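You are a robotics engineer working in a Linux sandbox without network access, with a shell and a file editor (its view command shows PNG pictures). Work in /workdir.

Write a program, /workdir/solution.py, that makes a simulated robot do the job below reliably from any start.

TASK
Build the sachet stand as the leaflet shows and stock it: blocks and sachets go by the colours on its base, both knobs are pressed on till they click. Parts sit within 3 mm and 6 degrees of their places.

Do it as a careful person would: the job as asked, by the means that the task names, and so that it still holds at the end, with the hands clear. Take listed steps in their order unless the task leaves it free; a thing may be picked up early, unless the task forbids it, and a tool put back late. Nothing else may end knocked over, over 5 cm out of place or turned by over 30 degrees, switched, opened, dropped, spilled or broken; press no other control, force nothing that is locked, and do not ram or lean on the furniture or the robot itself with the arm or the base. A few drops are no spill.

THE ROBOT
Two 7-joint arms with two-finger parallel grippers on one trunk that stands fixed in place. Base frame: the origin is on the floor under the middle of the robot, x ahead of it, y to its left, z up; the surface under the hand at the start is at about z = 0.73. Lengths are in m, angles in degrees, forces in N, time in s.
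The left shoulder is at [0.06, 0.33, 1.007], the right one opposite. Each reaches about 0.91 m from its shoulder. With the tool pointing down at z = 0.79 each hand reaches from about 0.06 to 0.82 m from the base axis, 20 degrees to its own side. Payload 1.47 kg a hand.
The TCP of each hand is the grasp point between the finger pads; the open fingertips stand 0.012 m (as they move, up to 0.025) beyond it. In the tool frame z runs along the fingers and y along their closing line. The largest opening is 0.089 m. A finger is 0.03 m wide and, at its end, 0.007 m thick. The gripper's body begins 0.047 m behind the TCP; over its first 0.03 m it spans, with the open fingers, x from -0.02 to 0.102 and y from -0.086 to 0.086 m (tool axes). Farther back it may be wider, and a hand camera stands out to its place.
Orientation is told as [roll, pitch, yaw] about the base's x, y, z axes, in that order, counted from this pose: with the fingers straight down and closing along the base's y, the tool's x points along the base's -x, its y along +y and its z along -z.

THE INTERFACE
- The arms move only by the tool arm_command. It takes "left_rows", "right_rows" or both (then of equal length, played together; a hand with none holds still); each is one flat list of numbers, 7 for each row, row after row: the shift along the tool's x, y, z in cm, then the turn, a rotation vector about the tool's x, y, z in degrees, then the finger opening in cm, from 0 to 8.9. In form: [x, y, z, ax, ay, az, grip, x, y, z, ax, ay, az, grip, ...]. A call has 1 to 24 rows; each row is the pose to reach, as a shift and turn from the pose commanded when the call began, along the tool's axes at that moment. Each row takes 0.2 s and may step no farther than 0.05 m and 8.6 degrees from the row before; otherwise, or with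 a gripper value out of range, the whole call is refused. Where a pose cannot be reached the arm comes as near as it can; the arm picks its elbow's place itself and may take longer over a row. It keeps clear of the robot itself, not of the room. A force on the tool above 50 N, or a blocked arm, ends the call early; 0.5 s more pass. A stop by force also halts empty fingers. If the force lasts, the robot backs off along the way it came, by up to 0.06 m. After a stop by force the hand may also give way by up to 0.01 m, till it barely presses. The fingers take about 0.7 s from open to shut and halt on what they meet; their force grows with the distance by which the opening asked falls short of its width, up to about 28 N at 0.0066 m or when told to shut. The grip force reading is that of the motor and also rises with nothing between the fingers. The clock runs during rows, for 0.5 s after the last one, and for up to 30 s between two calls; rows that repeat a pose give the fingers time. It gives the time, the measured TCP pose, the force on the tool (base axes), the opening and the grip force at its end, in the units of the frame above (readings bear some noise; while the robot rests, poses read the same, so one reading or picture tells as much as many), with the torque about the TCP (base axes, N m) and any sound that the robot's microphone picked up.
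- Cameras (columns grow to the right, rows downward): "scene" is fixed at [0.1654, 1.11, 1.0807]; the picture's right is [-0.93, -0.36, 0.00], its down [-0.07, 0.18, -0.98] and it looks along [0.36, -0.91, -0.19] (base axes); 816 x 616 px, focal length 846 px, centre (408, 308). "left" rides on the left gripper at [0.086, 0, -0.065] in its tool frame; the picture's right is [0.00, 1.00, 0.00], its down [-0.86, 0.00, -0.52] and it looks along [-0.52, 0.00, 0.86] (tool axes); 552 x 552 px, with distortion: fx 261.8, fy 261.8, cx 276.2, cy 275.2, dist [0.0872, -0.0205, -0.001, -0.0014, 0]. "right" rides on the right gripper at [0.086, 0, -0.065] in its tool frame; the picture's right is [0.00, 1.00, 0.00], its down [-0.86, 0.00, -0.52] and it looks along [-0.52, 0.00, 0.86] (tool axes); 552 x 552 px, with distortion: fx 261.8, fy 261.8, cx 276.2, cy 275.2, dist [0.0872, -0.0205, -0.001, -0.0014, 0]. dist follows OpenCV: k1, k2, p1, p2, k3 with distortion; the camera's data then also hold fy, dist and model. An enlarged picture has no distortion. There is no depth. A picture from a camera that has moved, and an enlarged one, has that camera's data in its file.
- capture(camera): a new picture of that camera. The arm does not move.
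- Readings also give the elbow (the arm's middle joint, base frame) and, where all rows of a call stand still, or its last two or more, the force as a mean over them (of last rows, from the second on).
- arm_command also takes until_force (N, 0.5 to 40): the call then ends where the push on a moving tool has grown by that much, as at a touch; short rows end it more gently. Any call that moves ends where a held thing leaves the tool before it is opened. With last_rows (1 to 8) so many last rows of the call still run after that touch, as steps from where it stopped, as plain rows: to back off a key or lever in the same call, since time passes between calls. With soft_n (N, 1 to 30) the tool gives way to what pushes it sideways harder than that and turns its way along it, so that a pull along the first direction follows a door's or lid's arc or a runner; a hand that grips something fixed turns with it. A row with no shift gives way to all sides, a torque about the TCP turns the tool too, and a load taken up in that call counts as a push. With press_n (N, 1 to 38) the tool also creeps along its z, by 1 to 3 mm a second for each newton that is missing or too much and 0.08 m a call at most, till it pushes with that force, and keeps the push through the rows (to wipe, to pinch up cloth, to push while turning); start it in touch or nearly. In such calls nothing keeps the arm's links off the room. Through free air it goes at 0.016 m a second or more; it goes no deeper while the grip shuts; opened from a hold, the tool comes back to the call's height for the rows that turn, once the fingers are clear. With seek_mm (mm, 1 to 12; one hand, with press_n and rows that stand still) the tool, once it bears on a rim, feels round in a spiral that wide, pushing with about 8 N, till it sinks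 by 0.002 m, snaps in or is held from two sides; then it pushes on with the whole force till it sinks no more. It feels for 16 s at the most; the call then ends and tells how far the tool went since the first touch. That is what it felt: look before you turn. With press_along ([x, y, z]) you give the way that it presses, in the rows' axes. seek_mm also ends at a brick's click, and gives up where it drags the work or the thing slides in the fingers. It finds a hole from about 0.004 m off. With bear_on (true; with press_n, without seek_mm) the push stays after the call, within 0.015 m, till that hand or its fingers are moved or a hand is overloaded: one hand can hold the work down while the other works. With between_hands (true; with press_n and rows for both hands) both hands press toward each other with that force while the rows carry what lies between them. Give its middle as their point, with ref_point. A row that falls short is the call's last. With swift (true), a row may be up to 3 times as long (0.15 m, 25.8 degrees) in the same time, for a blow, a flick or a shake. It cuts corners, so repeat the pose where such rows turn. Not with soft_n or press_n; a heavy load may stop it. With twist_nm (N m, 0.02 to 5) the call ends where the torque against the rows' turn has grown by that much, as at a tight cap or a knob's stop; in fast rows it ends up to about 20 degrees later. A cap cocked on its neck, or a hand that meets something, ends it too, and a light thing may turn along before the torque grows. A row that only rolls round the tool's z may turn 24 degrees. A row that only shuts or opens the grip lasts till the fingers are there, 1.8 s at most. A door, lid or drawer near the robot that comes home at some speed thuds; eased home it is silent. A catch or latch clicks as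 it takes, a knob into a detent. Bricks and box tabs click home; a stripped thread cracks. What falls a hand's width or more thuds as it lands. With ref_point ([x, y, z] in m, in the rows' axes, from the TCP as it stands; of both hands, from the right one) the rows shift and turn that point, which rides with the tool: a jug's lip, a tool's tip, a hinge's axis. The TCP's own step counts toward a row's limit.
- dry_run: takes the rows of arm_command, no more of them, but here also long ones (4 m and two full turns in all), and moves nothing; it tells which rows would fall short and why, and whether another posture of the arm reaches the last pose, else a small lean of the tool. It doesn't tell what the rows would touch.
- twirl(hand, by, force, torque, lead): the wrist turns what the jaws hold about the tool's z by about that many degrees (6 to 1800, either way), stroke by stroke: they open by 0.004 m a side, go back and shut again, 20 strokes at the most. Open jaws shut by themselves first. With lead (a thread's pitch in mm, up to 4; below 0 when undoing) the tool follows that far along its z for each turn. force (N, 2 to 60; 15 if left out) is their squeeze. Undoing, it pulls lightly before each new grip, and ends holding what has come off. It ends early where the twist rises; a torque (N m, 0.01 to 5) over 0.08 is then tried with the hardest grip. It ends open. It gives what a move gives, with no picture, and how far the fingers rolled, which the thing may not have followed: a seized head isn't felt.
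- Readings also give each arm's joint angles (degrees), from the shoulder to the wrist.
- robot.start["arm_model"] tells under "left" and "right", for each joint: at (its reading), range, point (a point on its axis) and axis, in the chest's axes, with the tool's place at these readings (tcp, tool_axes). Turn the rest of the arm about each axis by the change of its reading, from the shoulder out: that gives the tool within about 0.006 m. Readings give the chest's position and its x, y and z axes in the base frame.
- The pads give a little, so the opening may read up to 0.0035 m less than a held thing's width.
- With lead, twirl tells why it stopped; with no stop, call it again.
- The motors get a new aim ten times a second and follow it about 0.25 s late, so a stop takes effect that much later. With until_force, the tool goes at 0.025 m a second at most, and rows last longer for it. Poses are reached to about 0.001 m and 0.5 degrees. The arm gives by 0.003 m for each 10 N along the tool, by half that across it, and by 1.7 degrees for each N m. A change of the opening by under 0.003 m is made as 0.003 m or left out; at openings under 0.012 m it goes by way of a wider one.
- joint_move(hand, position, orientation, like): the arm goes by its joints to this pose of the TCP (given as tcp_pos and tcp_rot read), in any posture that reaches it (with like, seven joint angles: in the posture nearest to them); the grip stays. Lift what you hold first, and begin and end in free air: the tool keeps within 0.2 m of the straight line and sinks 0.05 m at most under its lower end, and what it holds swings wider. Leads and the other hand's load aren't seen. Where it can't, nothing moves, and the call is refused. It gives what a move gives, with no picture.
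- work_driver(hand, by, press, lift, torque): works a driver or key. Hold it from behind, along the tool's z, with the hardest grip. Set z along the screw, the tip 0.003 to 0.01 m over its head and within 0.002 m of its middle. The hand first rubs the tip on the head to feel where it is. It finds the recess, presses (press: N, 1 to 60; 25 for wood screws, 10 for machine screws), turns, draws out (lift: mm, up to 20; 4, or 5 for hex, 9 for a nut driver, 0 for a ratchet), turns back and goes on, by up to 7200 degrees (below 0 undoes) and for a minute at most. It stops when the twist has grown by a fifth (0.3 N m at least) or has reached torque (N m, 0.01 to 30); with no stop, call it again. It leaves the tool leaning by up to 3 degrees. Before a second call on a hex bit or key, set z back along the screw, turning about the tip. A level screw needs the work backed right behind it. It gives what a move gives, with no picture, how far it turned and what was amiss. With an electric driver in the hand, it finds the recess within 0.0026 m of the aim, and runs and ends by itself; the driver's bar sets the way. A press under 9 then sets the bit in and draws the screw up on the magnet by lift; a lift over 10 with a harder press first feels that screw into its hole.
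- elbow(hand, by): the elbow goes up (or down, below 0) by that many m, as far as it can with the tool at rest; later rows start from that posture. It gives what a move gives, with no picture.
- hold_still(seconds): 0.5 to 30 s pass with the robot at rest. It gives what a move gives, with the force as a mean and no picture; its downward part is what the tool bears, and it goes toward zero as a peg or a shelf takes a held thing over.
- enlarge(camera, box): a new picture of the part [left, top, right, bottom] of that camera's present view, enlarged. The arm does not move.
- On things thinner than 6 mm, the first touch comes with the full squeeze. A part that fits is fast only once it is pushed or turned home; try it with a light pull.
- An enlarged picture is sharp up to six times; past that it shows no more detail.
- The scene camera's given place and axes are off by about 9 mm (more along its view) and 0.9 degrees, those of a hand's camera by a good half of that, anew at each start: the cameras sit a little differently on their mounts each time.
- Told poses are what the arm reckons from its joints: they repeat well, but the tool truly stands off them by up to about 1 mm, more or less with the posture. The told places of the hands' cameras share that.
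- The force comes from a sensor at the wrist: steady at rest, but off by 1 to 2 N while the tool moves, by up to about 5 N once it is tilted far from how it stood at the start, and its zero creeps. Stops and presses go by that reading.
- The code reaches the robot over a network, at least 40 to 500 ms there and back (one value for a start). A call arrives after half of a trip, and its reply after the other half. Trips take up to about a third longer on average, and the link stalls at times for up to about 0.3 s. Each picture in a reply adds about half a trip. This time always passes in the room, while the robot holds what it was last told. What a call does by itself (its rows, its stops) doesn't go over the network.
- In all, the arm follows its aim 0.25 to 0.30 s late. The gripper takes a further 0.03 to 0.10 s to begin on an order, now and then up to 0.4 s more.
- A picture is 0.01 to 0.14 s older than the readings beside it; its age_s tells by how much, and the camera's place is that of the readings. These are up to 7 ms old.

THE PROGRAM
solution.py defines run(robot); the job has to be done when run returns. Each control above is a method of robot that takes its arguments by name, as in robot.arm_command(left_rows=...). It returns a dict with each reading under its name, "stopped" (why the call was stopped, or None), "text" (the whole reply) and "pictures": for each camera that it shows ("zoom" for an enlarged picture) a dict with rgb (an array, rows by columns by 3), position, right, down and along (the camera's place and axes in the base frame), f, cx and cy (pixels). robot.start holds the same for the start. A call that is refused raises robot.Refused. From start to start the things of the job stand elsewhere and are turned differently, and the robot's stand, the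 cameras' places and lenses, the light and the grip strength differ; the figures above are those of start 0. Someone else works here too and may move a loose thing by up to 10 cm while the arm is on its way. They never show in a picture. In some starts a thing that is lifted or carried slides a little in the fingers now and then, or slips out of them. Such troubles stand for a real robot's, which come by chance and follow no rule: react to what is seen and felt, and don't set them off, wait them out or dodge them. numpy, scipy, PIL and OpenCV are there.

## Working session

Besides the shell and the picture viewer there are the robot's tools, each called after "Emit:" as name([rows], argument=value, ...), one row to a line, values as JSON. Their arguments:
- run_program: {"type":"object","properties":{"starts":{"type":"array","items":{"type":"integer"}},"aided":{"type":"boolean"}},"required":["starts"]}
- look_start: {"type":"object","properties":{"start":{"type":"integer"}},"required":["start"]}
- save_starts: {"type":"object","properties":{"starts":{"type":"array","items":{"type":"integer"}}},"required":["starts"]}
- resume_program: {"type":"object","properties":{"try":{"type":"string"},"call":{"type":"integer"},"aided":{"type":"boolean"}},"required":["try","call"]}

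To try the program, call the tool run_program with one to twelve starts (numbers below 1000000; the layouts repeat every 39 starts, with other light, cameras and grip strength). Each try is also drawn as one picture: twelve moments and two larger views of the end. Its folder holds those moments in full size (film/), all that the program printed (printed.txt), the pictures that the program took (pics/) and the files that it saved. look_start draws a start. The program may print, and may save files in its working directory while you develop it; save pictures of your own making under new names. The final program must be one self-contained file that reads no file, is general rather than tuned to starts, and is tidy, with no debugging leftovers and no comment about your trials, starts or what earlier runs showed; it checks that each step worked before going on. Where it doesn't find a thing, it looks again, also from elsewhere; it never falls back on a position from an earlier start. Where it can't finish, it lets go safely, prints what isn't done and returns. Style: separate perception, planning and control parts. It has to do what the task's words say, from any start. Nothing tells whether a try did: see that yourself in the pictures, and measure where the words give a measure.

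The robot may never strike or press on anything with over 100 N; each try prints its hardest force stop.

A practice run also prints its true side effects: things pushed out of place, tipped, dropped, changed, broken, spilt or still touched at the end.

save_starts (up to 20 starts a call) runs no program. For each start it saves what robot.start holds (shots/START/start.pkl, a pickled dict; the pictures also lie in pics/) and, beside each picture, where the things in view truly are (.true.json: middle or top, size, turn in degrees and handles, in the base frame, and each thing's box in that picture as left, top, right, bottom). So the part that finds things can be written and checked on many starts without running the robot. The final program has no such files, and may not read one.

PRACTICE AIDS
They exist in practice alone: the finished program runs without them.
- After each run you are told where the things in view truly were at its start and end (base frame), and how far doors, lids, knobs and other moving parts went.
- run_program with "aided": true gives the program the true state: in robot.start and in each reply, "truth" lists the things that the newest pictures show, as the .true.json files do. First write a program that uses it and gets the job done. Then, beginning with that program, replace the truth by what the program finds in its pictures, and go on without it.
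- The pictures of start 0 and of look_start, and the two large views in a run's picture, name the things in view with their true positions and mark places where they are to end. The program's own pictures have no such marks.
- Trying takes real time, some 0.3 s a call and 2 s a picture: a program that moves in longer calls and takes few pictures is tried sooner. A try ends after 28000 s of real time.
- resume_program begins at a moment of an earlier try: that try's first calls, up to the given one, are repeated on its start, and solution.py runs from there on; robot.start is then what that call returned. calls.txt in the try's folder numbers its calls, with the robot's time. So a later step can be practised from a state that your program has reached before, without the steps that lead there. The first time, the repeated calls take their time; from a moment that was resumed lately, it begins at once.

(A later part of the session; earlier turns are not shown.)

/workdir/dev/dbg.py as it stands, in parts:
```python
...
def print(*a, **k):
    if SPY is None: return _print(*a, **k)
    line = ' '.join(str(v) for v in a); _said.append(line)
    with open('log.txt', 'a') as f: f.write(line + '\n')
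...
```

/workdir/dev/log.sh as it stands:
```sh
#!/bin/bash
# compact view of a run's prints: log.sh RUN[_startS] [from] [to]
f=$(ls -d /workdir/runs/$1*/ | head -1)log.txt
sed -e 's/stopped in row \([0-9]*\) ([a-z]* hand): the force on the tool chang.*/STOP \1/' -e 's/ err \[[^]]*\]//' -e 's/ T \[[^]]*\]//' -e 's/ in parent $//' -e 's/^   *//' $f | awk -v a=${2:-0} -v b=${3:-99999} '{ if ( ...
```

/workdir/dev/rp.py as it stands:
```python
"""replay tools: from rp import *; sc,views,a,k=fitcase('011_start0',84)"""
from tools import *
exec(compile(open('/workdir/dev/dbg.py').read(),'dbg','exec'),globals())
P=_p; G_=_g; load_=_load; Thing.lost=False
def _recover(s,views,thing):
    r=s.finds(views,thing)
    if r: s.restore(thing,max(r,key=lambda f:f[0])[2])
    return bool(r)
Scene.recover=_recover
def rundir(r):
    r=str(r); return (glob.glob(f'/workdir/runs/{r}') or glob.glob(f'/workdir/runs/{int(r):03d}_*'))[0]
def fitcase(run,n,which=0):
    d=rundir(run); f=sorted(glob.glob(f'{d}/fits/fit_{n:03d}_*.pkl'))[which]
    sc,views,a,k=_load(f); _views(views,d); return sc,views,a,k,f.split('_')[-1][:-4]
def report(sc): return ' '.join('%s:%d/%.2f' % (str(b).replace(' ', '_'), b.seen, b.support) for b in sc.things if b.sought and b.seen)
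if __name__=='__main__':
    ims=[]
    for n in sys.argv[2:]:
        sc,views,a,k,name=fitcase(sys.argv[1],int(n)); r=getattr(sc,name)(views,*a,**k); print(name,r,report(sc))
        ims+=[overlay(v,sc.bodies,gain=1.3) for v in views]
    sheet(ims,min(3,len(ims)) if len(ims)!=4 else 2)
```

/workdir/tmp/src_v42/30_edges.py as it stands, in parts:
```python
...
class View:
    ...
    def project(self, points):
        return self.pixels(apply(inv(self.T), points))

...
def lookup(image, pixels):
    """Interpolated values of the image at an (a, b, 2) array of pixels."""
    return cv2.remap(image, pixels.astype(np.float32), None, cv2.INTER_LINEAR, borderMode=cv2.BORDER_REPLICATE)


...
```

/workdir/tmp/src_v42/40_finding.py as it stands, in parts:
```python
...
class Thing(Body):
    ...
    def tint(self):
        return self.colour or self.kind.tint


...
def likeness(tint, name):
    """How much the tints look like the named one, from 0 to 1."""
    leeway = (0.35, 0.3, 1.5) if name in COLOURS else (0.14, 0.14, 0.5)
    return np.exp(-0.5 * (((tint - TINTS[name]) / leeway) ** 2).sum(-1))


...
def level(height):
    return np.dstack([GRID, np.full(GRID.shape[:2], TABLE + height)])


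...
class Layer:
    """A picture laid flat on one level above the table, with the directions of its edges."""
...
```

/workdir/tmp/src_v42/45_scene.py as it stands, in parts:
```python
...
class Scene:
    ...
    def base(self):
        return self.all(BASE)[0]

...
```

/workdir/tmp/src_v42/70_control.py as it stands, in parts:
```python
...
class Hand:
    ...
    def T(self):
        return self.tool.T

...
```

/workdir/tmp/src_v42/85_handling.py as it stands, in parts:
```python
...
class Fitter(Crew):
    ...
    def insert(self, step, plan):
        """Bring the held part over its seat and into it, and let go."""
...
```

```bash
cd /workdir; cat src/40_finding.py; cat > tmp/a.py <<'E'
import sys; sys.path.insert(0,'/workdir/dev')
from rp import *
d=rundir('043_start70')
b=load_(d+'/state_077.pkl')
for s in b.scene.scenery: print(P(s.world), s.shape.low, s.shape.high)
import glob
for r in sorted(glob.glob('/workdir/runs/0[34]*_start*')):
    f=sorted(glob.glob(r+'/state_*.pkl'))
    if not f: continue
    try: b=load_(f[0])
    except Exception as e: continue
    print(r[-11:], int(r.split('start')[-1])%39, [ (P(s.world), s.shape.low.round(), s.shape.high.round()) for s in b.scene.scenery], 'base', b.scene.base.T[:2,3].round())
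E
./py tmp/a.py 2>&1 | cut -c1-200
```

```text
# ----------------------------------------------------------------------------
# Perception, part 2: finding parts on the table, and telling their colours.
# ----------------------------------------------------------------------------

CELL = 2.0
GRID = np.stack(np.meshgrid(np.arange(260, 1020, CELL), np.arange(-560, 560, CELL), indexing="ij"), axis=-1)


class Thing(Body):
    """A part of the kit, where it is believed to be."""

    def __init__(self, kind, T, parent=None, colour=None):
        super().__init__(kind.shape, T, parent)
        self.kind, self.colour, self.home, self.lost, self.missed_at = kind, colour, None, False, ()

    def __str__(self):
        return f"{self.colour} {self.kind.name}" if self.colour else self.kind.name

    @property
    def tint(self):
        return self.colour or self.kind.tint


def tint_of(tone, table=0.0):
    return np.stack([tone[..., 0] - tone[..., 1], tone[..., 2] - tone[..., 1], tone[..., 1] - table], axis=-1)


def likeness(tint, name):
    """How much the tints look like the named one, from 0 to 1."""
    leeway = (0.35, 0.3, 1.5) if name in COLOURS else (0.14, 0.14, 0.5)
    return np.exp(-0.5 * (((tint - TINTS[name]) / leeway) ** 2).sum(-1))


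def colour_at(views, points, bodies):
    """The kit colour that most of the visible points show, or None."""
    votes = np.zeros(len(COLOURS))
    for view in views:
        shown = points[view.shows(points, bodies)]
        if len(shown):
            tint = tint_of(lookup(view.tone, view.project(shown)[None])[0])[:, :2]
            keys = np.array([TINTS[c][:2] for c in COLOURS])
            votes += ((unit(tint) @ unit(keys).T > 0.9) & (tint @ unit(keys).T > 0.35)).sum(0)
    return COLOURS[votes.argmax()] if votes.max() >= 5 and votes.max() > 0.7 * votes.sum() else None


def level(height):
    return np.dstack([GRID, np.full(GRID.shape[:2], TABLE + height)])


def cells_shown(view, height, bodies=()):
    coarse = level(height)[::4, ::4]
    shown = view.shows(coarse.reshape(-1, 3), bodies).reshape(coarse.shape[:2])
    return ndimage.binary_erosion(shown).repeat(4, 0).repeat(4, 1)


class Layer:
    """A picture laid flat on one level above the table, with the directions of its edges."""

    def __init__(self, view, height):
        self.shown = cells_shown(view, height)
        tone = lookup(view.tone, view.project(level(height)))
        wood = self.shown & (tone[..., 1] - tone[..., 2] > 0.15) & (tone[..., 0] > tone[..., 1] - 0.05)
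        self.tint = tint_of(tone, np.median(tone[wood, 1]) if wood.any() else 4.7)
        on_table = ndimage.uniform_filter(wood.astype(float), 90) > 0.15 * ndimage.uniform_filter(self.shown * 1.0, 90)
        self.wood = wood
        self.shown &= on_table | (height == 0)
        slope = np.gradient(tone, axis=0) + 1j * np.gradient(tone, axis=1)
        doubled = (slope ** 2).mean(2)
        size = np.abs(doubled) + 1e-9
        self.edges = (doubled / size * np.sqrt(size) / (np.sqrt(size) + 0.04) * self.shown).astype(np.complex64)

    def fit(self, points, tangents, yaws):
        """For each cell, how well the edges fit there at the best of the yaws, and that yaw."""
        size = [fft.next_fast_len(n + 70) for n in self.edges.shape]
        spectrum = fft.fft2(ndimage.gaussian_filter(self.edges, 0.7), size)
        lengthwise = np.abs(tangents[:, 0]) > np.abs(tangents[:, 1])
        weights = 1 / np.sqrt(np.where(lengthwise, lengthwise.sum(), (~lengthwise).sum()))
        weights /= weights.sum()
        best, which = np.full(self.edges.shape, -1.0), np.zeros(self.edges.shape)
        for yaw in yaws:
            turn = np.exp(1j * np.radians(yaw))
            at, way = (points @ [1, 1j, 0]) * turn / CELL, (tangents @ [1, 1j, 0]) * turn
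            template = np.zeros(size, np.complex64)
            np.add.at(template, (np.rint(at.real).astype(int), np.rint(at.imag).astype(int)), -weights * way ** 2)
            score = fft.ifft2(spectrum * fft.fft2(template).conj()).real[:best.shape[0], :best.shape[1]]
            which[score > best] = yaw
            best = np.maximum(best, score)
        return best, which


def sightings(view, kind, tint, count):
    """The likeliest poses of a part of that tint that stands on the table, as (score, pose)."""
    top = kind.shape.high[2]
    points, tangents = kind.shape.outline(1e4 * UP)
    uppermost = (np.abs(tangents[:, 2]) < 0.2) & (points[:, 2] > top - 1)
    points, tangents = points[uppermost], tangents[uppermost]
    reach = np.linalg.norm(points[:, :2], axis=1).max()
    layer = Layer(view, top)
    fit, yaw = layer.fit(points, tangents, [0] if kind is KNOB else np.arange(0, 180, np.degrees(5 / reach)))
    paint = ndimage.gaussian_filter(likeness(layer.tint, tint), np.ptp(points[:, :2], axis=0).min() / CELL / 4)
    score, found = fit * (0.15 + paint), []
    for _ in range(count):
        cell = np.unravel_index(score.argmax(), score.shape)
        found.append((score[cell], pose((*GRID[cell], TABLE), yaw[cell])))
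        score[np.linalg.norm(GRID - GRID[cell], axis=-1) < 15] = 0
    return found


def bare_table(views, things):
    """The cells of the table on which nothing stands but the known things."""
    shown = strange = 0
    for view in views:
        layer = Layer(view, 0)
        behind = ndimage.binary_dilation(layer.shown & ~cells_shown(view, 0, things), iterations=4)
        shown = shown + layer.shown
        strange = strange + (layer.shown & ~behind & ~(layer.wood & (likeness(layer.tint, "oak") > 0.2)))
    bare = ndimage.median_filter(strange < 0.4 * shown, 3)
    bare[:int(np.median(bare.argmax(0)[np.abs(GRID[0, :, 1]) < 300]))] = False
    return bare


def find_leaflet(views, base):
    """The room that the leaning leaflet behind the base takes up, or None if it does not show."""
    paper = np.zeros(GRID.shape[:2], bool)
    for view in views:
        layer = Layer(view, 0)
        paper |= layer.shown & (likeness(layer.tint, "paper") > 0.45) & (layer.tint[..., 2] > -0.12 - layer.tint[..., 1])
    paper &= GRID[..., 0] > base.T[0, 3] + 60
    labels, count = ndimage.label(ndimage.binary_opening(paper, np.ones((3, 3))))
    sizes = ndimage.sum(paper, labels, range(1, count + 1))
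    patch = np.isin(labels, 1 + np.flatnonzero(sizes > 600)) & (np.abs(GRID[..., 1] - base.T[1, 3]) < 380)
    columns = np.flatnonzero(patch.any(0))
    if len(columns) < 30:
        return None
    x, y = GRID[patch.argmax(0)[columns], columns].T
    slopes = np.radians(np.arange(-25, 25.1, 1))
    ahead = x * np.cos(slopes)[:, None] + y * np.sin(slopes)[:, None]
    foot = np.percentile(ahead, 8, axis=1)
    best = (np.abs(ahead - foot[:, None]) < 4).sum(1).argmax()
    T = pose((0, 0, TABLE), np.degrees(slopes[best])) @ shift(foot[best])
    side = apply(inv(T), np.c_[x, y, x])[:, 1]
    wedge = [(a, b, z) for a, z in ((0, 0), (0, 6), (165, 260), (260, 260), (260, 0)) for b in (side.min() - 15, side.max() + 15)]
    return Body(Shape([wedge]), T)
(602.3 84.6 730.0 | 0.0 0.0 8.0) [   0.   -402.09    0.  ] [260.   106.27 260.  ]
030_start25 25 [('(783.0 41.0 730.0 | 0.0 0.0 3.0)', array([   0., -311.,    0.]), array([260., 210., 260.]))] base [556. -32.]
031_start26 26 [('(891.2 125.3 730.0 | 0.0 0.0 8.0)', array([   0., -449.,    0.]), array([260., 163., 260.]))] base [652.  42.]
031_start27 27 [('(866.3 -15.1 730.0 | 0.0 0.0 -1.0)', array([   0., -235.,    0.]), array([260., 317., 260.]))] base [680.  72.]
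031_start28 28 [('(864.8 90.9 730.0 | 0.0 0.0 6.0)', array([   0., -362.,    0.]), array([260., 159., 260.]))] base [658.   3.]
031_start29 29 [('(781.0 54.6 730.0 | 0.0 0.0 4.0)', array([   0., -404.,    0.]), array([260., 169., 260.]))] base [569. -50.]
031_start30 30 [('(776.5 -95.3 730.0 | 0.0 0.0 -7.0)', array([   0., -334.,    0.]), array([260., 285., 260.]))] base [579. -49.]
031_start31 31 [('(787.0 -27.5 730.0 | 0.0 0.0 -2.0)', array([   0., -265.,    0.]), array([260., 257., 260.]))] base [556. -44.]
031_start32 32 [('(844.8 29.5 730.0 | 0.0 0.0 2.0)', array([   0., -376.,    0.]), array([260., 194., 260.]))] base [598.  -4.]
031_start33 33 [('(804.2 84.5 730.0 | 0.0 0.0 6.0)', array([   0., -329.,    0.]), array([260., 222., 260.]))] base [610.  50.]
031_start34 34 [('(798.6 -41.9 730.0 | 0.0 0.0 -3.0)', array([   0., -435.,    0.]), array([260., 195., 260.]))] base [559. -91.]
031_start35 35 [('(868.1 -15.2 730.0 | 0.0 0.0 -1.0)', array([   0., -328.,    0.]), array([260., 222., 260.]))] base [578. -43.]
031_start36 36 [('(709.5 99.7 730.0 | 0.0 0.0 8.0)', array([   0., -416.,    0.]), array([260., 128., 260.]))] base [512. -85.]
031_start37 37 [('(775.1 95.2 730.0 | 0.0 0.0 7.0)', array([   0., -336.,    0.]), array([260., 321., 260.]))] base [610. 123.]
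032_start38 38 [('(886.7 62.0 730.0 | 0.0 0.0 4.0)', array([   0., -422.,    0.]), array([260.,  96., 260.]))] base [653.  23.]
032_start39 0 [('(815.0 -14.2 730.0 | 0.0 0.0 -1.0)', array([   0., -184.,    0.]), array([260., 346., 260.]))] base [586.  38.]
032_start40 1 [('(881.9 92.7 730.0 | 0.0 0.0 6.0)', array([   0., -452.,    0.]), array([260.,  95., 260.]))] base [ 668. -114.]
032_start41 2 [('(917.4 -48.1 730.0 | 0.0 0.0 -3.0)', array([   0., -378.,    0.]), array([260., 152., 260.]))] base [687. -98.]
032_start42 3 [('(733.9 -77.1 730.0 | 0.0 0.0 -6.0)', array([   0., -339.,    0.]), array([260., 283., 260.]))] base [495. -45.]
032_start43 4 [('(792.0 0.0 730.0 | 0.0 0.0 0.0)', array([   0., -271.,    0.]), array([260., 255., 260.]))] base [561. -41.]
032_start44 5 [('(963.5 -67.4 730.0 | 0.0 0.0 -4.0)', array([   0., -225.,    0.]), array([260., 250., 260.]))] base [677. -32.]
032_start45 6 [('(793.6 69.4 730.0 | 0.0 0.0 5.0)', array([   0., -302.,    0.]), array([260., 199., 260.]))] base [551.  39.]
032_start46 7 [('(829.9 -87.2 730.0 | 0.0 0.0 -6.0)', array([   0., -126.,    0.]), array([260., 410., 260.]))] base [619.  50.]
032_start49 10 [('(914.8 -31.9 730.0 | 0.0 0.0 -2.0)', array([   0., -264.,    0.]), array([260., 236., 260.]))] base [670.  12.]
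032_start50 11 [('(833.4 -14.5 730.0 | 0.0 0.0 -1.0)', array([   0., -198.,    0.]), array([260., 405., 260.]))] base [626. 105.]
032_start52 13 [('(884.6 -46.4 730.0 | 0.0 0.0 -3.0)', array([   0., -221.,    0.]), array([260., 343., 260.]))] base [702.  34.]
033_start50 11 [('(833.4 -14.5 730.0 | 0.0 0.0 -1.0)', array([   0., -198.,    0.]), array([260., 405., 260.]))] base [627. 106.]
034_start41 2 [('(917.4 -48.1 730.0 | 0.0 0.0 -3.0)', array([   0., -378.,    0.]), array([260., 152., 260.]))] base [688. -98.]
035_start50 11 [('(833.4 -14.5 730.0 | 0.0 0.0 -1.0)', array([   0., -198.,    0.]), array([260., 405., 260.]))] base [631. 104.]
036_start50 11 [('(833.4 -14.5 730.0 | 0.0 0.0 -1.0)', array([   0., -198.,    0.]), array([260., 405., 260.]))] base [631. 104.]
037_start50 11 [('(833.4 -14.5 730.0 | 0.0 0.0 -1.0)', array([   0., -198.,    0.]), array([260., 405., 260.]))] base [631. 104.]
038_start50 11 [('(833.4 -14.5 730.0 | 0.0 0.0 -1.0)', array([   0., -198.,    0.]), array([260., 405., 260.]))] base [632. 105.]
039_start47 8 [('(771.0 -13.5 730.0 | 0.0 0.0 -1.0)', array([   0., -216.,    0.]), array([260., 355., 260.]))] base [543.  88.]
039_start48 9 [('(828.5 57.9 730.0 | 0.0 0.0 4.0)', array([   0., -528.,    0.]), array([260., 106., 260.]))] base [605. -88.]
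039_start51 12 [('(840.9 58.8 730.0 | 0.0 0.0 4.0)', array([   0., -300.,    0.]), array([260., 244., 260.]))] base [622. -16.]
039_start53 14 [('(728.6 12.7 730.0 | 0.0 0.0 1.0)', array([   0., -254.,    0.]), array([260., 390., 260.]))] base [545.  13.]
039_start54 15 [('(804.4 56.2 730.0 | 0.0 0.0 4.0)', array([   0., -568.,    0.]), array([260.,  46., 260.]))] base [ 601. -108.]
039_start55 16 [('(803.5 -28.1 730.0 | 0.0 0.0 -2.0)', array([   0., -430.,    0.]), array([260., 210., 260.]))] base [553. -83.]
039_start56 17 [('(792.2 -111.3 730.0 | 0.0 0.0 -8.0)', array([   0., -128.,    0.]), array([260., 358., 260.]))] base [562. -46.]
039_start57 18 [('(839.2 58.7 730.0 | 0.0 0.0 4.0)', array([   0., -290.,    0.]), array([260., 213., 260.]))] base [571.  49.]
039_start58 19 [('(851.8 -74.5 730.0 | 0.0 0.0 -5.0)', array([   0., -247.,    0.]), array([260., 301., 260.]))] base [631. -42.]
039_start59 20 [('(738.9 51.7 730.0 | 0.0 0.0 4.0)', array([   0., -339.,    0.]), array([260., 188., 260.]))] base [495.  41.]
039_start60 21 [('(890.8 15.5 730.0 | 0.0 0.0 1.0)', array([   0., -395.,    0.]), array([260., 138., 260.]))] base [671. -31.]
039_start61 22 [('(799.2 -84.0 730.0 | 0.0 0.0 -6.0)', array([   0., -270.,    0.]), array([260., 265., 260.]))] base [548. -37.]
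040_start61 22 [('(799.2 -84.0 730.0 | 0.0 0.0 -6.0)', array([   0., -270.,    0.]), array([260., 265., 260.]))] base [549. -37.]
041_start36 36 [('(709.5 99.7 730.0 | 0.0 0.0 8.0)', array([   0., -416.,    0.]), array([260., 128., 260.]))] base [512. -84.]
042_start36 36 [('(709.5 99.7 730.0 | 0.0 0.0 8.0)', array([   0., -416.,    0.]), array([260., 128., 260.]))] base [512. -84.]
043_start62 23 [('(850.3 14.8 730.0 | 0.0 0.0 1.0)', array([   0., -178.,    0.]), array([260., 391., 260.]))] base [606.  50.]
043_start63 24 [('(765.2 53.5 730.0 | 0.0 0.0 4.0)', array([   0., -243.,    0.]), array([260., 428., 260.]))] base [549. 100.]
043_start64 25 [('(784.3 27.4 730.0 | 0.0 0.0 2.0)', array([   0., -300.,    0.]), array([260., 234., 260.]))] base [555. -32.]
043_start65 26 [('(892.4 125.4 730.0 | 0.0 0.0 8.0)', array([   0., -350.,    0.]), array([260., 169., 260.]))] base [653.  43.]
043_start66 27 [('(864.8 -15.1 730.0 | 0.0 0.0 -1.0)', array([   0., -247.,    0.]), array([260., 308., 260.]))] base [678.  72.]
043_start67 28 [('(864.2 90.8 730.0 | 0.0 0.0 6.0)', array([   0., -367.,    0.]), array([260., 160., 260.]))] base [658.   3.]
043_start68 29 [('(779.5 54.5 730.0 | 0.0 0.0 4.0)', array([   0., -400.,    0.]), array([260., 169., 260.]))] base [570. -49.]
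043_start69 30 [('(777.9 -95.5 730.0 | 0.0 0.0 -7.0)', array([   0., -334.,    0.]), array([260., 241., 260.]))] base [578. -48.]
043_start70 31 [('(602.3 84.6 730.0 | 0.0 0.0 8.0)', array([   0., -402.,    0.]), array([260., 106., 260.]))] base [557. -45.]
043_start71 32 [('(845.2 29.5 730.0 | 0.0 0.0 2.0)', array([   0., -374.,    0.]), array([260., 188., 260.]))] base [597.  -3.]
043_start72 33 [('(807.2 70.6 730.0 | 0.0 0.0 5.0)', array([   0., -305.,    0.]), array([260., 243., 260.]))] base [610.  50.]
043_start73 34 [('(794.1 -41.6 730.0 | 0.0 0.0 -3.0)', array([   0., -435.,    0.]), array([260., 195., 260.]))] base [556. -90.]
```

```bash
cd /workdir; ls runs/043_start70/fits | head -20; cat dev/tools.py | head -60; cat > tmp/a.py <<'E'
import sys; sys.path.insert(0,'/workdir/dev')
from rp import *
sc,views,a,k,name=fitcase('043_start70',32,1)
print(name,len(views))
ims=[]
for view in views:
    layer=Layer(view,0)
    paper=layer.shown & (likeness(layer.tint, "paper") > 0.45) & (layer.tint[..., 2] > -0.12 - layer.tint[..., 1])
    im=lookup(view.rgb.astype(np.float32), view.project(level(0))).astype(np.uint8)*layer.shown[...,None]
    im2=im.copy(); im2[paper]=(255,0,255)
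    ims.append(np.hstack([im[::-1,::-1],im2[::-1,::-1]]))
cv2.imwrite('tmp/m.png',np.vstack(ims)[...,::-1])
E
./py tmp/a.py 2>&1 | cut -c1-200
```

```text
fit_005_identify.pkl
fit_032_calibrate.pkl
fit_032_identify.pkl
fit_035_locate.pkl
fit_037_locate.pkl
fit_044_measure.pkl
fit_049_measure.pkl
fit_055_inspect.pkl
fit_057_locate.pkl
fit_059_locate.pkl
fit_066_measure.pkl
fit_071_measure.pkl
fit_077_inspect.pkl
fit_099_finds.pkl
fit_118_finds.pkl
fit_135_finds.pkl
fit_153_finds.pkl
fit_172_finds.pkl
fit_191_finds.pkl
fit_208_finds.pkl
import glob,pickle,sys,os,json,time
def load(upto='99'):
    src=''.join(open(f).read()+'\n\n' for f in sorted(glob.glob('/workdir/src/*.py')) if os.path.basename(f)[:2]<=upto)
    return src
exec(compile(load(os.environ.get('UPTO','99')),'src','exec'),globals())
np.set_printoptions(suppress=True,linewidth=200,precision=2)
def overlay(view,bodies,scale=1,gain=1.0):
    im=cv2.resize(np.clip(view.rgb*gain,0,255).astype(np.uint8),None,fx=scale,fy=scale,interpolation=cv2.INTER_CUBIC)
    for t in trace_all([view],bodies,1.0):
        w,tr=t.match(t.offsets()[0],0.3)
        for p,k in zip(t.origin,tr):
            q=((p+.5)*scale-.5)
            cv2.circle(im,(int(q[0]*8),int(q[1]*8)),7,(0,255,255) if k>0.2 else (255,0,255),-1,cv2.LINE_AA,3)
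    return im
def sheet(ims,cols,path='tmp/m.png',scale=1):
    ims=[cv2.resize(i,None,fx=scale,fy=scale,interpolation=cv2.INTER_AREA) if scale!=1 else i for i in ims]
    h=max(i.shape[0] for i in ims);w=max(i.shape[1] for i in ims);r=(len(ims)+cols-1)//cols
    M=np.zeros((h*r,w*cols,3),np.uint8)
    for k,i in enumerate(ims): M[k//cols*h:k//cols*h+i.shape[0],k%cols*w:k%cols*w+i.shape[1]]=i
    cv2.imwrite(path,M[...,::-1])
def fit_dims(make,dims,free,views,T,others=(),widths=(0.8,0.5,0.3,0.2,0.2),spread=(5,5,0.01,0.01,0.01,5)):
    """fit named dimensions of a shape together with its pose; cameras fixed"""
    dims=dict(dims); body=Body(make(**dims),T,spread)
    for width in widths:
        for it in range(2):
            body.shape=make(**dims); rows=[];rhs=[]
            for t in trace_all(views,[body,*others],3*width,body):
                o,bb,bc=t.offsets(); ways,trust=t.match(o,width)
                eye=apply(inv(body.T),t.view.T[:3,3])
                P0=body.shape.outline(eye)[0]
                from scipy.spatial import cKDTree
                idx=cKDTree(P0).query(t.points)[1]; cols=[]
                for k in free:
                    P1=make(**{**dims,k:dims[k]+1e-4}).outline(eye)[0]
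                    if len(P1)!=len(P0): P1=2*P0-make(**{**dims,k:dims[k]-1e-4}).outline(eye)[0]
                    cols.append((((P1-P0)[idx]/1e-4)*bb[:,:3]).sum(1))
                w=np.sqrt(trust)/t.width(width)/2
                rows.append(np.c_[bb,np.array(cols).T.reshape(t.count,-1)]*w[:,None]); rhs.append(ways*w)
            A=np.vstack(rows);b=np.concatenate(rhs); st=np.r_[1/np.array(spread,float)**2,np.full(len(free),.3)]
            C=np.linalg.inv(A.T@A+np.diag(st)); g=A.T@b; g[:6]-=st[:6]*untwist(inv(body.prior)@body.T); x=C@g
            body.T=body.T@twist(x[:6])
            for k,d in zip(free,x[6:]): dims[k]+=d
    body.shape=make(**dims)
    print('pose',body.T[:3,3],heading(body.T).round(2),'lean',lean(body.T).round(2),' '.join(f'{k}={dims[k]:.2f}±{s:.2f}' for k,s in zip(free,np.sqrt(np.diag(C))[6:])))
    return dims,body
MOUNT0={'left':Frame(twist([1.89,-0.31,7.52,0.36,-0.22,-0.09])),'right':Frame(twist([-3.42,1.37,-2,-0.31,0.01,0.19]))}
def getlog(run):
    log=pickle.load(open(glob.glob(f'/workdir/runs/{run:03d}_*/log.pkl')[0],'rb')); return log
def rect(view,O,U,V,ur,vr,S,gamma=.75,tick=10):
    """rectify: image right = U, image up = V"""
    u,v=np.meshgrid(np.arange(ur[0]*S,ur[1]*S)/S,np.arange(vr[1]*S,vr[0]*S,-1)/S)
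    X=np.array(O,float)+u[...,None]*np.array(U,float)+v[...,None]*np.array(V,float)
    im=cv2.remap(view.rgb,view.project(X).astype(np.float32),None,cv2.INTER_CUBIC); im=(255*(im/255.)**gamma).astype(np.uint8)
    g=im.copy()
    for k in range(int(np.ceil(ur[0]/tick))*tick,int(ur[1]),tick):
        x=int((k-ur[0])*S); g[:,x]=(0,255,255); cv2.putText(im,str(k),(x+2,12),0,.38,(255,0,0));cv2.putText(g,str(k),(x+2,12),0,.38,(255,0,0))
    for k in range(int(np.ceil(vr[0]/tick))*tick+tick,int(vr[1]),tick):
        y=int((vr[1]-k)*S); g[y]=(0,255,255); cv2.putText(im,str(k),(0,y-2),0,.38,(255,0,0));cv2.putText(g,str(k),(0,y-2),0,.38,(255,0,0))
    return cv2.addWeighted(im,.7,g,.3,0)
identify 4
```

View /workdir/tmp/m.png

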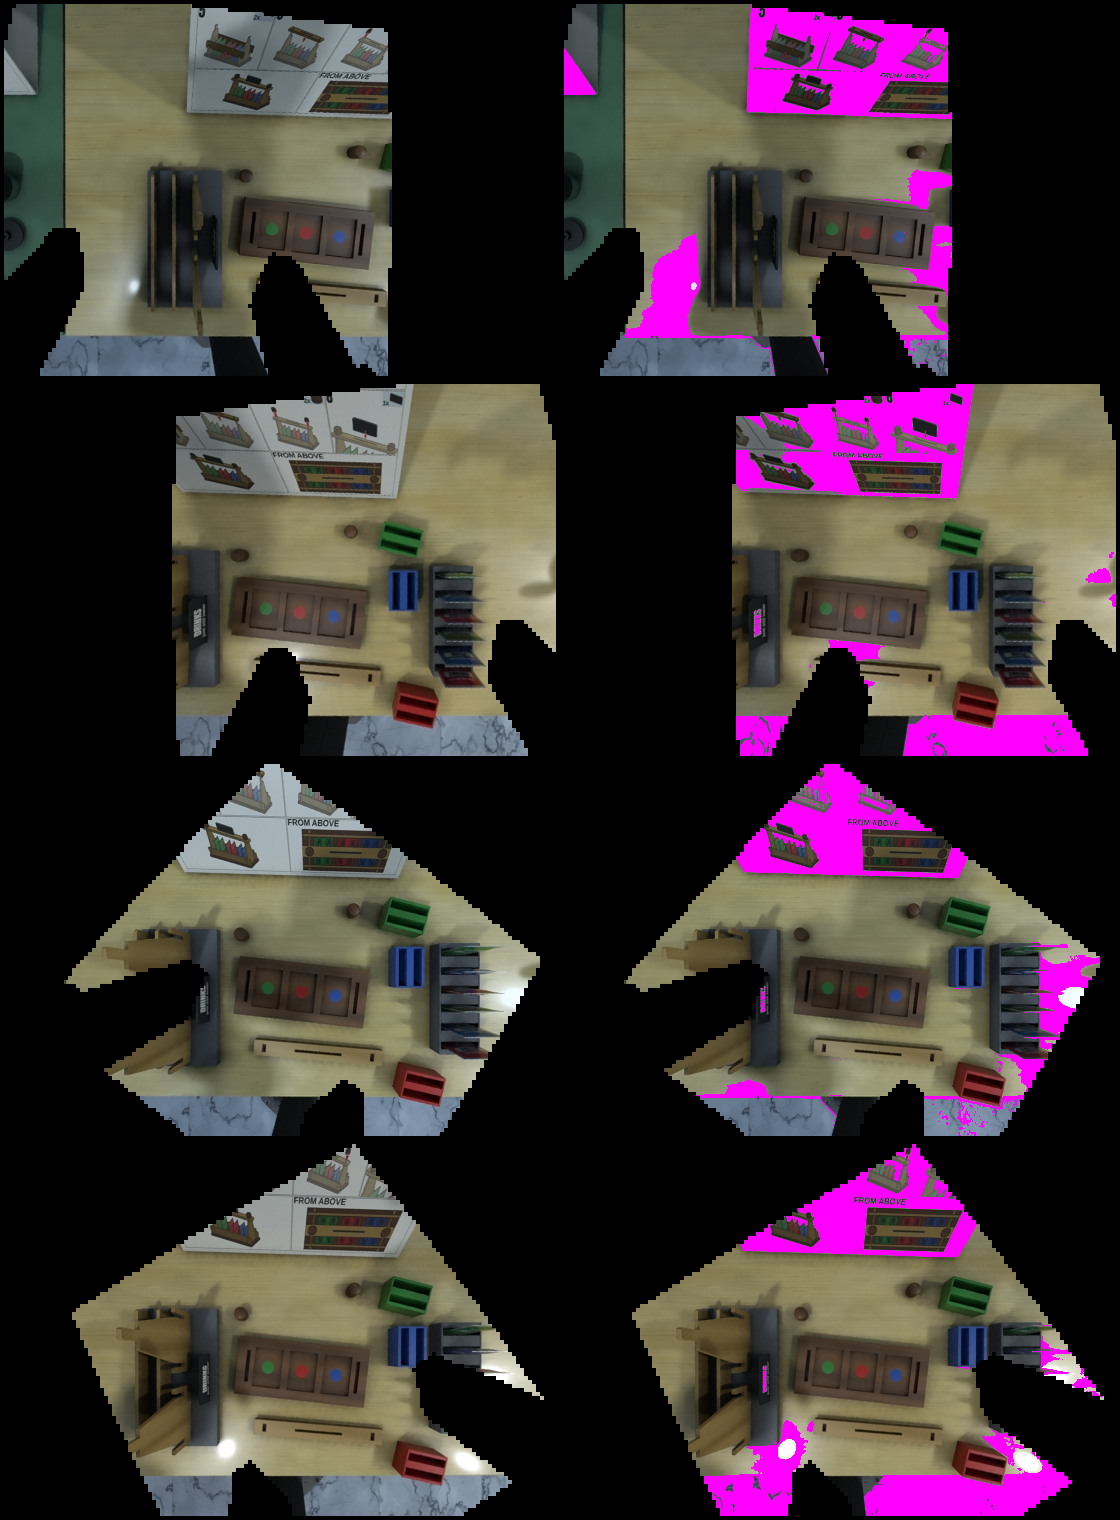

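```bash
cd /workdir; dev/log.sh 043_start62 235 400 | head -50; ls runs/043_start62/film
```

```text
fit_238_measure 5.3s base:595/0.83 green_sachet:659/0.85 red_block:282/0.98 green_block:612/0.96 blue_block:103/0.88 True
miss (1.1 3.5 53.6 | 3.2 0.3 0.8) hold (1.0 1.4 3.7 | 3.1 -0.3 0.6) drift (-0.0 0.2 0.1 | -0.1 -0.0 0.0) (0.0 0.1 -0.2 | 0.1 0.1 -0.1) base (606.2 49.5 730.0 | -0.0 -0.0 81.7)
#239 408s r [611.3 133.  872.7] F [0.2, -0.3, 0.0] w 0.0055  
fit_243_measure 5.5s base:980/0.86 green_sachet:704/0.90 red_block:409/0.95 green_block:662/0.98 blue_block:105/0.92 True
miss (-0.6 1.4 36.1 | 0.4 0.1 -0.0) hold (0.9 1.4 3.9 | 3.2 -0.5 0.7) drift (0.1 0.2 0.1 | -0.1 -0.1 -0.0) (-0.1 0.1 -0.5 | 0.1 0.1 -0.1) base (606.1 49.6 730.0 | -0.0 -0.0 81.6)
#244 416s r [611.3 132.2 835.9] F [0.4, -0.6, 3.1] w 0.0055  
low (-0.8 -0.4 -0.7 | -0.2 0.3 -0.1)
fit_249_inspect 0.7s base:780/0.84 green_sachet:523/0.73 red_block:197/0.98 green_block:573/0.98 blue_block:105/0.90 True
at (615.8 129.7 743.5 | -0.6 1.0 -7.9) in parent (80.7 2.0 13.5 | 0.2 1.3 -89.6)
fitted: green sachet
== #249 419s end board left tilt 5 w6 bite 52 at (-6 0 135) z(0.09 -0.00 -1.00) open 24 cost 0.9 sites 2 (0.5s)
fit_254_locate 0.4s rack_of_boards:187/0.75 sign:60/0.98 end_board:174/0.94 side_rail:134/0.96 side_rail:133/0.97 True
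at (527.2 271.6 735.0 | -0.1 -0.1 0.1) in parent (-68.5 -18.7 5.0 | -0.0 -0.1 -0.2)
fit_256_locate 0.4s rack_of_boards:180/0.91 sign:55/0.71 end_board:157/0.93 side_rail:129/0.97 side_rail:129/0.95 True
at (527.0 271.8 735.0 | -0.0 -0.1 0.1) in parent (-68.7 -18.5 5.0 | 0.0 -0.1 -0.2)
#257 440s l [519.8 272.  870.5] F [0.2, 0.7, -0.3] w 0.0235  
#258 shut w 6.0 f 25.3 F [ 0.4  0.6 -0.3]
#259 443s l [520.2 272.4 890.2] F [0.2, 0.5, -1.1] w 0.006  
-- #259 443s insert left tilt 5 open/drop (18, 0) cost 0.3 (0.1s)
#260 445s l [541.5 168.  999.4] F [0.5, 0.3, -0.9] w 0.0 STOP 8 (left hand): the held thing left the tool; the commanded pose is now the measured o {'heard': 'thud'}
the end board slipped out of the fingers
-- #260 445s search end board from [548.26 166.88 944.47] (0.0s)
#261 446s l [ 616.7  208.1 1012.6] F [0.7, 0.3, -0.2] w 0.0  {'heard': 'thud'}
fit_281_finds 25.2s  []
fit_298_finds 27.9s  []
fit_318_finds 11.5s  []
fit_339_finds 20.8s  []
fit_357_finds 26.1s  []
fit_372_finds 21.5s  []
fit_393_finds 17.8s  []
Stopped: the end board is not to be found.  Not done: end board, end board, side rail, side rail, top bar, knob, knob, sign.
END calls 394 sim 657.9 real 865 waiting 408
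00_0s.png
01_29s.png
02_56s.png
03_113s.png
04_145s.png
05_186s.png
06_224s.png
07_280s.png
08_357s.png
09_448s.png
10_544s.png
11_658s.png
```

View /workdir/runs/043_start62/film.png

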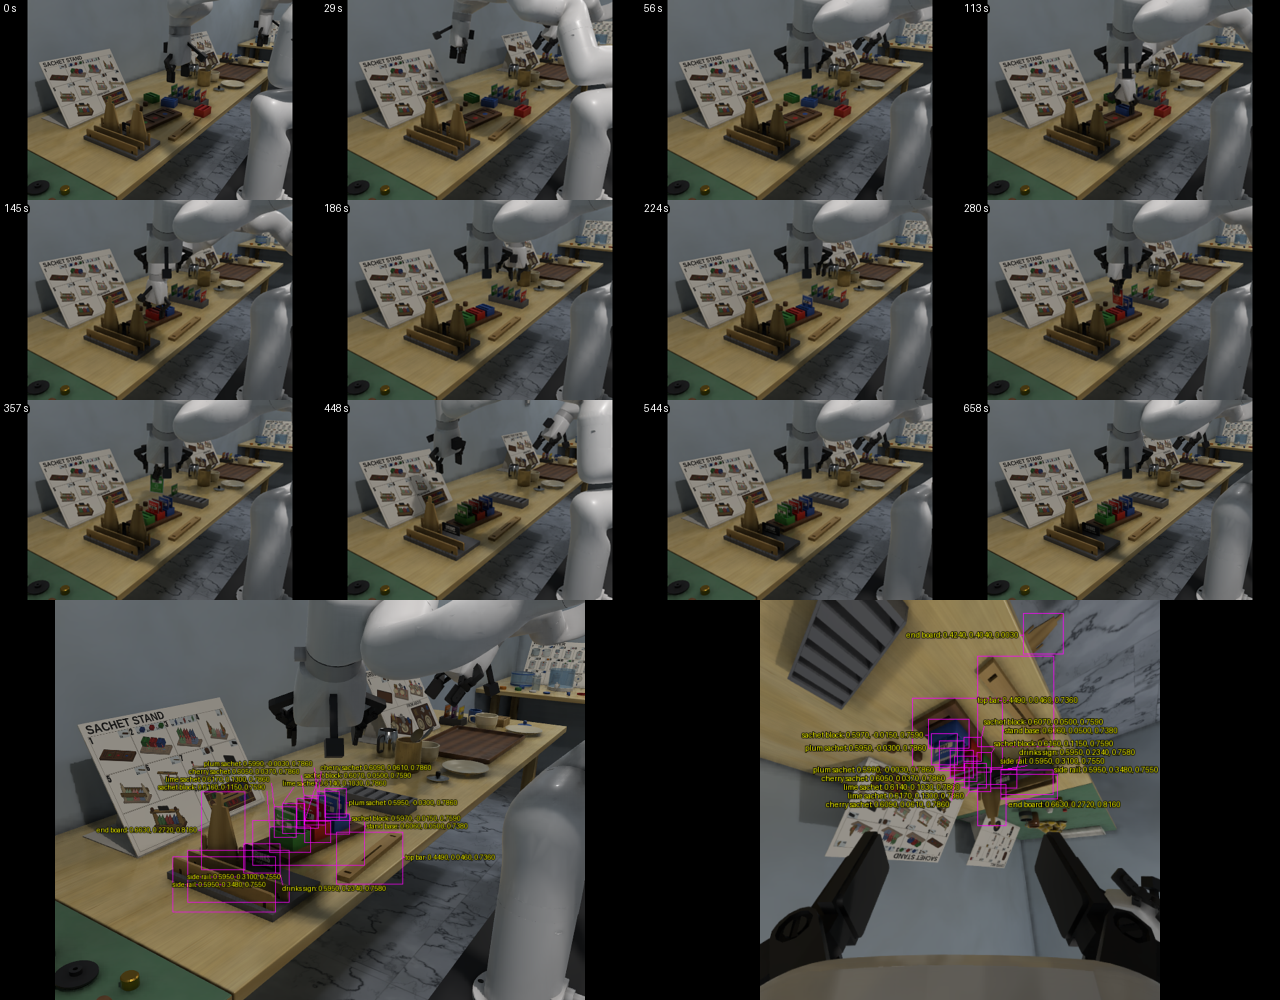

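```bash
cd /workdir; cat src/55_planning.py; sed -n 1,190p src/70_control.py
```

```text
# ----------------------------------------------------------------------------
# Planning, part 2: free room and routes.
# ----------------------------------------------------------------------------

ARM_RADIUS = 60.0
HOVER = 25.0
CEILING = 1130.0
SIDESTEPS = [shift()] + [pose(yaw=a) @ shift(6) @ pose(yaw=-a) for a in range(0, 360, 45)]


class Room:
    """The table and the bodies on it as they stand now, for measuring clearances."""

    def __init__(self, bodies):
        self.bodies = list(bodies)
        self.backs = [inv(b.world) for b in self.bodies]
        self.bounds = np.array([(b.corners.min(0), b.corners.max(0)) for b in self.bodies]).reshape(-1, 2, 3)

    def clearance(self, shape, T, limit):
        """How far the shape at T keeps from the bodies, up to limit."""
        corners = apply(T, shape.corners)
        near = ((self.bounds[:, 0] < corners.max(0) + limit) & (self.bounds[:, 1] > corners.min(0) - limit)).all(1)
        for k in np.flatnonzero(near):
            other, relative = self.bodies[k].shape, self.backs[k] @ T
            limit = other.nearest(apply(relative, shape.wire), limit)
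            limit = shape.nearest(apply(inv(relative), other.wire), limit) if limit > 0 else limit
            if limit <= 0:
                break
        return limit

    def buries(self, point):
        """Whether the point lies within one of the bodies."""
        return any(b.shape.distance(apply(back, [point]))[0] < 0 for b, back in zip(self.bodies, self.backs))

    def spares(self, arm, T):
        """Whether the wrist and the forearm keep off everything with the tool at T."""
        points = arm.forearm(T)
        return points[:, 2].min() > TABLE + ARM_RADIUS and all(
            body.shape.nearest(apply(back, points), ARM_RADIUS) >= ARM_RADIUS
            for body, back, (_, high) in zip(self.bodies, self.backs, self.bounds)
            if high[2] + ARM_RADIUS > points[:, 2].min())

    def leeway(self, pieces, T, limit, floor=1.0):
        """How far the pieces (shape, pose in the tool) keep from the bodies with the tool at T, up to limit."""
        for shape, offset in pieces:
            if apply(T @ offset, shape.corners)[:, 2].min() < TABLE + floor:
                return -np.inf
            limit = self.clearance(shape, T @ offset, limit)
        return limit

    def free(self, pieces, poses, margin, floor=1.0):
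        return all(self.leeway(pieces, T, margin, floor) >= margin for T in poses)


def line(A, B, step=12.0):
    length, angle = gap(A, B)
    count = int(max(length / step, angle / 8)) + 1
    return [blend(A, B, k / count) for k in range(1, count + 1)]


def sweep(A, B, turn):
    """Poses from A to B that turn about the vertical by turn, so that an upright load stays upright."""
    unturned = pose(yaw=-turn) @ B
    count = int(max(np.linalg.norm(B[:3, 3] - A[:3, 3]) / 30, (abs(turn) + gap(A, unturned)[1]) / 8)) + 1
    poses = []
    for s in np.arange(1, count + 1) / count:
        T = pose(yaw=s * turn) @ blend(A, unturned, s)
        T[:3, 3] = (1 - s) * A[:3, 3] + s * B[:3, 3]
        poses.append(T)
    return poses


def climb(arm, room, pieces, T):
    """Poses that rise from T as far as they can, and shy away from what they pass."""
    poses, least = [T], room.leeway(pieces, T, 3.0, -3.0) - 0.5
    while T[2, 3] < CEILING:
        above, best = arm.pulled_in(raised(T, 12), min(25.0, arm.spare_reach(T) + 4)), -np.inf
        for aside in SIDESTEPS:
            leeway = room.leeway(pieces, aside @ above, 8.0, -3.0)
            if leeway > best + 0.5:
                T, best = aside @ above, leeway
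            if best > 7.5:
                break
        if best < least:
            break
        poses.append(T)
    return poses


def thinned(poses):
    """The path without the poses that lie straight between their neighbours."""
    kept = [poses[0]]
    for T, after in zip(poses[1:], poses[2:]):
        if unit(T[:3, 3] - kept[-1][:3, 3]) @ unit(after[:3, 3] - T[:3, 3]) < 0.995:
            kept.append(T)
    return kept + poses[1:][-1:]


def route(arm, room, pieces, start, joints, goal):
    """A path of tool poses that rises, crosses over everything and comes down to goal; or None."""
    R = goal[:3, :3] @ start[:3, :3].T
    turn = np.degrees(np.arctan2(R[1, 0] - R[0, 1], R[0, 0] + R[1, 1]))
    climbs = [climb(arm, room, pieces, T) for T in (start, goal)]
    for margin, way in itertools.product((22, 10), (turn, turn - np.copysign(360, turn))):
        for level in np.arange(min(start[2, 3], goal[2, 3]), CEILING + 20, 24.0):
            up, down = (poses[:1 + sum(T[2, 3] < level for T in poses[1:])] for poses in climbs)
            across = [arm.pulled_in(T, 25) for T in sweep(up[-1], down[-1], way)[:-1]]
            probes = across[len(across) // 2:] + across[:len(across) // 2] + [up[-1], down[-1]]
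            if room.free(pieces, probes, margin, 2 * margin) and all(room.spares(arm, T) for T in across):
                path = thinned(up)[1:] + across + thinned(down[::-1])
                if arm.follow(joints, path)[1] > 4:
                    return path
                break
    return None


# ----------------------------------------------------------------------------
# Control, part 1: one hand with its camera and its force sensor.
# ----------------------------------------------------------------------------

class Stuck(Exception):
    """The job cannot be finished."""


class Trouble(Exception):
    """A step did not go as planned."""


class Lost(Trouble):
    """A thing is not where it was believed to be, and has to be searched for."""

    def __init__(self, thing, how):
        super().__init__(f"the {thing} {how}")
        thing.lost = True


class Hand:
    def __init__(self, robot, side, readings):
        self.robot, self.side, self.readings = robot, side, readings
        chest = shift(*(1000 * np.array(readings["chest position"])))
        chest[:3, :3] = np.array(readings["chest axes"]).T
        self.arm = Arm(readings["arm_model"][side], chest)
        self.mount, self.tool = Frame(), Frame()
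        self.drift = Frame(parent=self.tool)
        self.hold, self.load, self.taken = Frame(parent=self.drift), None, None
        self.lens = View(readings["pictures"][side], self.mount)
        self.opening, self.clicks, self.setbacks = min(self.width, FULLY_OPEN), 0, 0
        self.partner = self.berth = None
        self.sync(self.lens)
        self.aim = self.T

    def read(self, name):
        return np.array(self.readings[f"{self.side}_{name}"], float)

    @property
    def told(self):
        roll, pitch, yaw = self.read("tcp_rot")
        return tool_pose(1000 * self.read("tcp_pos"), yaw, pitch, roll)

    @property
    def T(self):
        return self.tool.T

    @property
    def joints(self):
        return self.read("joint angles")

    @property
    def width(self):
        return 1000 * float(self.read("grip_width"))

    def body(self, camera=True):
        return Body(gripper_shape(round(self.width), True, camera), self.drift.world)

    @property
    def pieces(self):
        """The shapes that move with the tool, and their poses in it."""
        pieces = [(gripper_shape(round(max(self.width, self.opening))), np.eye(4))]
        return pieces + ([(self.load.shape, self.hold.T @ self.load.T)] if self.load else [])

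    def sync(self, view):
        """Take the tool's pose from the place of its camera."""
        self.tool.T = view.told.copy()
        self.offset = self.T[:3, 3] - self.told[:3, 3]

    def note(self, reply):
        self.readings.update(reply)
        self.clicks += any(sound in str(reply.get("heard", "")) for sound in ("snap", "click"))
        self.tool.T = shift(*self.offset) @ self.told

    def picture(self, points=None):
        """The whole picture, or the enlarged part of it around the points; None if these are out of view."""
        if points is None:
            return self.robot.capture(camera=self.side)["pictures"][self.side]
        self.lens.told = self.drift.world
        pixels = self.lens.project(points)
        low, high = (pixels.min(0) - 6).clip(0, self.lens.size), (pixels.max(0) + 6).clip(0, self.lens.size)
        if (high - low).min() < 10:
            return None
        half = max((high - low).max() / 2, self.lens.size[0] / 12)
        middle = ((low + high) / 2).clip(half, self.lens.size - half)
        region = [int(round(v)) for v in (*(middle - half), *(middle + half))]
        return self.robot.enlarge(camera=self.side, box=region)["pictures"]["zoom"]

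    def play(self, poses, **options):
        """One call that goes through the poses.  Returns why it ended early, or None."""
        rows = []
        for T in poses:
            v = untwist(inv(self.aim) @ T)
            rows += [*(v[:3] / 10), *v[3:], self.opening / 10]
        reply = self.robot.arm_command(**{f"{self.side}_rows": [float(v) for v in rows]}, **options)
        self.note(reply)
        early = reply["stopped"] or next((key for key in reply if "out of reach" in key), None)
        if early:
            passed = [blend(A, B, s) for A, B in zip([self.aim, *poses], poses) for s in (0.25, 0.5, 0.75, 1)]
            poses = [min(passed, key=lambda T: sum(gap(T, self.T)))]
        # The joints stick and slip about their aim, so only a share of a small miss is taken as lasting.
        length, angle = gap(poses[-1], self.T)
        self.aim = blend(poses[-1], self.T, 0.3 if length < 1.3 and angle < 0.5 else 1.0)
        self.check_load()
        return early

    @property
    def holds(self):
        return self.read("grasp_force") > 0.5 if self.opening else self.width > 1.5

    def check_load(self):
        if self.load and not self.holds:
            raise Lost(self.let_go(), "slipped out of the fingers")

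    def move(self, *path, step=35.0, rest=0, **options):
        """Go along straight lines through the poses.  Returns why it ended early, or None."""
        poses, T = [], self.aim
        for goal in path:
            length, angle = gap(T, goal)
            count = int(max(length / step, angle / 7.5) - 1e-6) + 1
            poses += [blend(T, goal, (k + 1) / count) for k in range(count)]
            T = goal
        poses += [T] * rest
        while poses:
            count = 1
            while count < min(24, len(poses)) and gap(self.aim, poses[count])[1] < 170:
                count += 1
            length, angle = gap(self.aim, poses[0])
            if length > 48 or angle > 8.4:
                poses.insert(0, blend(self.aim, poses[0], 1 / np.ceil(max(length / 35, angle / 7.5))))
                continue
            early = self.play(poses[:count], **options)
            if early:
                return early
            poses = poses[count:]
        return None

    def go(self, *path, **options):
        early = self.move(*path, **options)
        if early:
            raise Trouble(f"the {self.side} arm did not get there ({early})")

    def press(self, force):
        """Push straight down for a moment."""
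        self.play([self.aim] * 8, press_n=force, press_along=[float(v) for v in -self.T[2, :3]])

    def swing(self, joints):
        """Go by the joints into that posture.  Tells whether the robot did it."""
        goal = self.arm.forward(joints)[0]
        roll, pitch, yaw = Rotation.from_matrix((goal @ TOOL_DOWN)[:3, :3]).as_euler("xyz", degrees=True)
        try:
            self.note(self.robot.joint_move(
                hand=self.side, position=[float(v) / 1000 for v in goal[:3, 3] - self.offset],
                orientation=[float(roll), float(pitch), float(yaw)], like=[float(v) for v in joints]))
        except self.robot.Refused:
            return False
        self.aim = self.T
        self.check_load()
        return gap(self.T, goal)[0] < 10

    def grip(self, opening):
        self.opening = float(np.clip(opening, 0, FULLY_OPEN))
        self.play([self.aim] * 2)

    def open(self):
        """Open empty fingers wide, out of the camera's way."""
        if self.opening < FULLY_OPEN and not self.load:
            self.grip(FULLY_OPEN)

    def take(self, thing, grasp):
        """Note that the thing now rides in the fingers."""
        self.load, self.taken, self.hold.T, self.setbacks = thing, grasp, grasp.pinch, 0
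        thing.parent, thing.T = self.hold, inv(grasp.T @ grasp.pinch)

    def let_go(self):
        """Note that the held thing now stands by itself, and return it."""
        thing, self.load = self.load, None
        thing.attach(None)
        return thing

    @property
    def grasp(self):
        """How the load is held now, after any sliding."""
        grasp = Grasp(self.load.kind, inv(self.hold.T @ self.load.T), self.taken.width, self.taken.bite)
        grasp.possible = True
        return grasp

    def pose_for(self, T):
        """The tool pose that brings the held thing to T."""
        return T @ inv(self.drift.T @ self.hold.T @ self.load.T)
```

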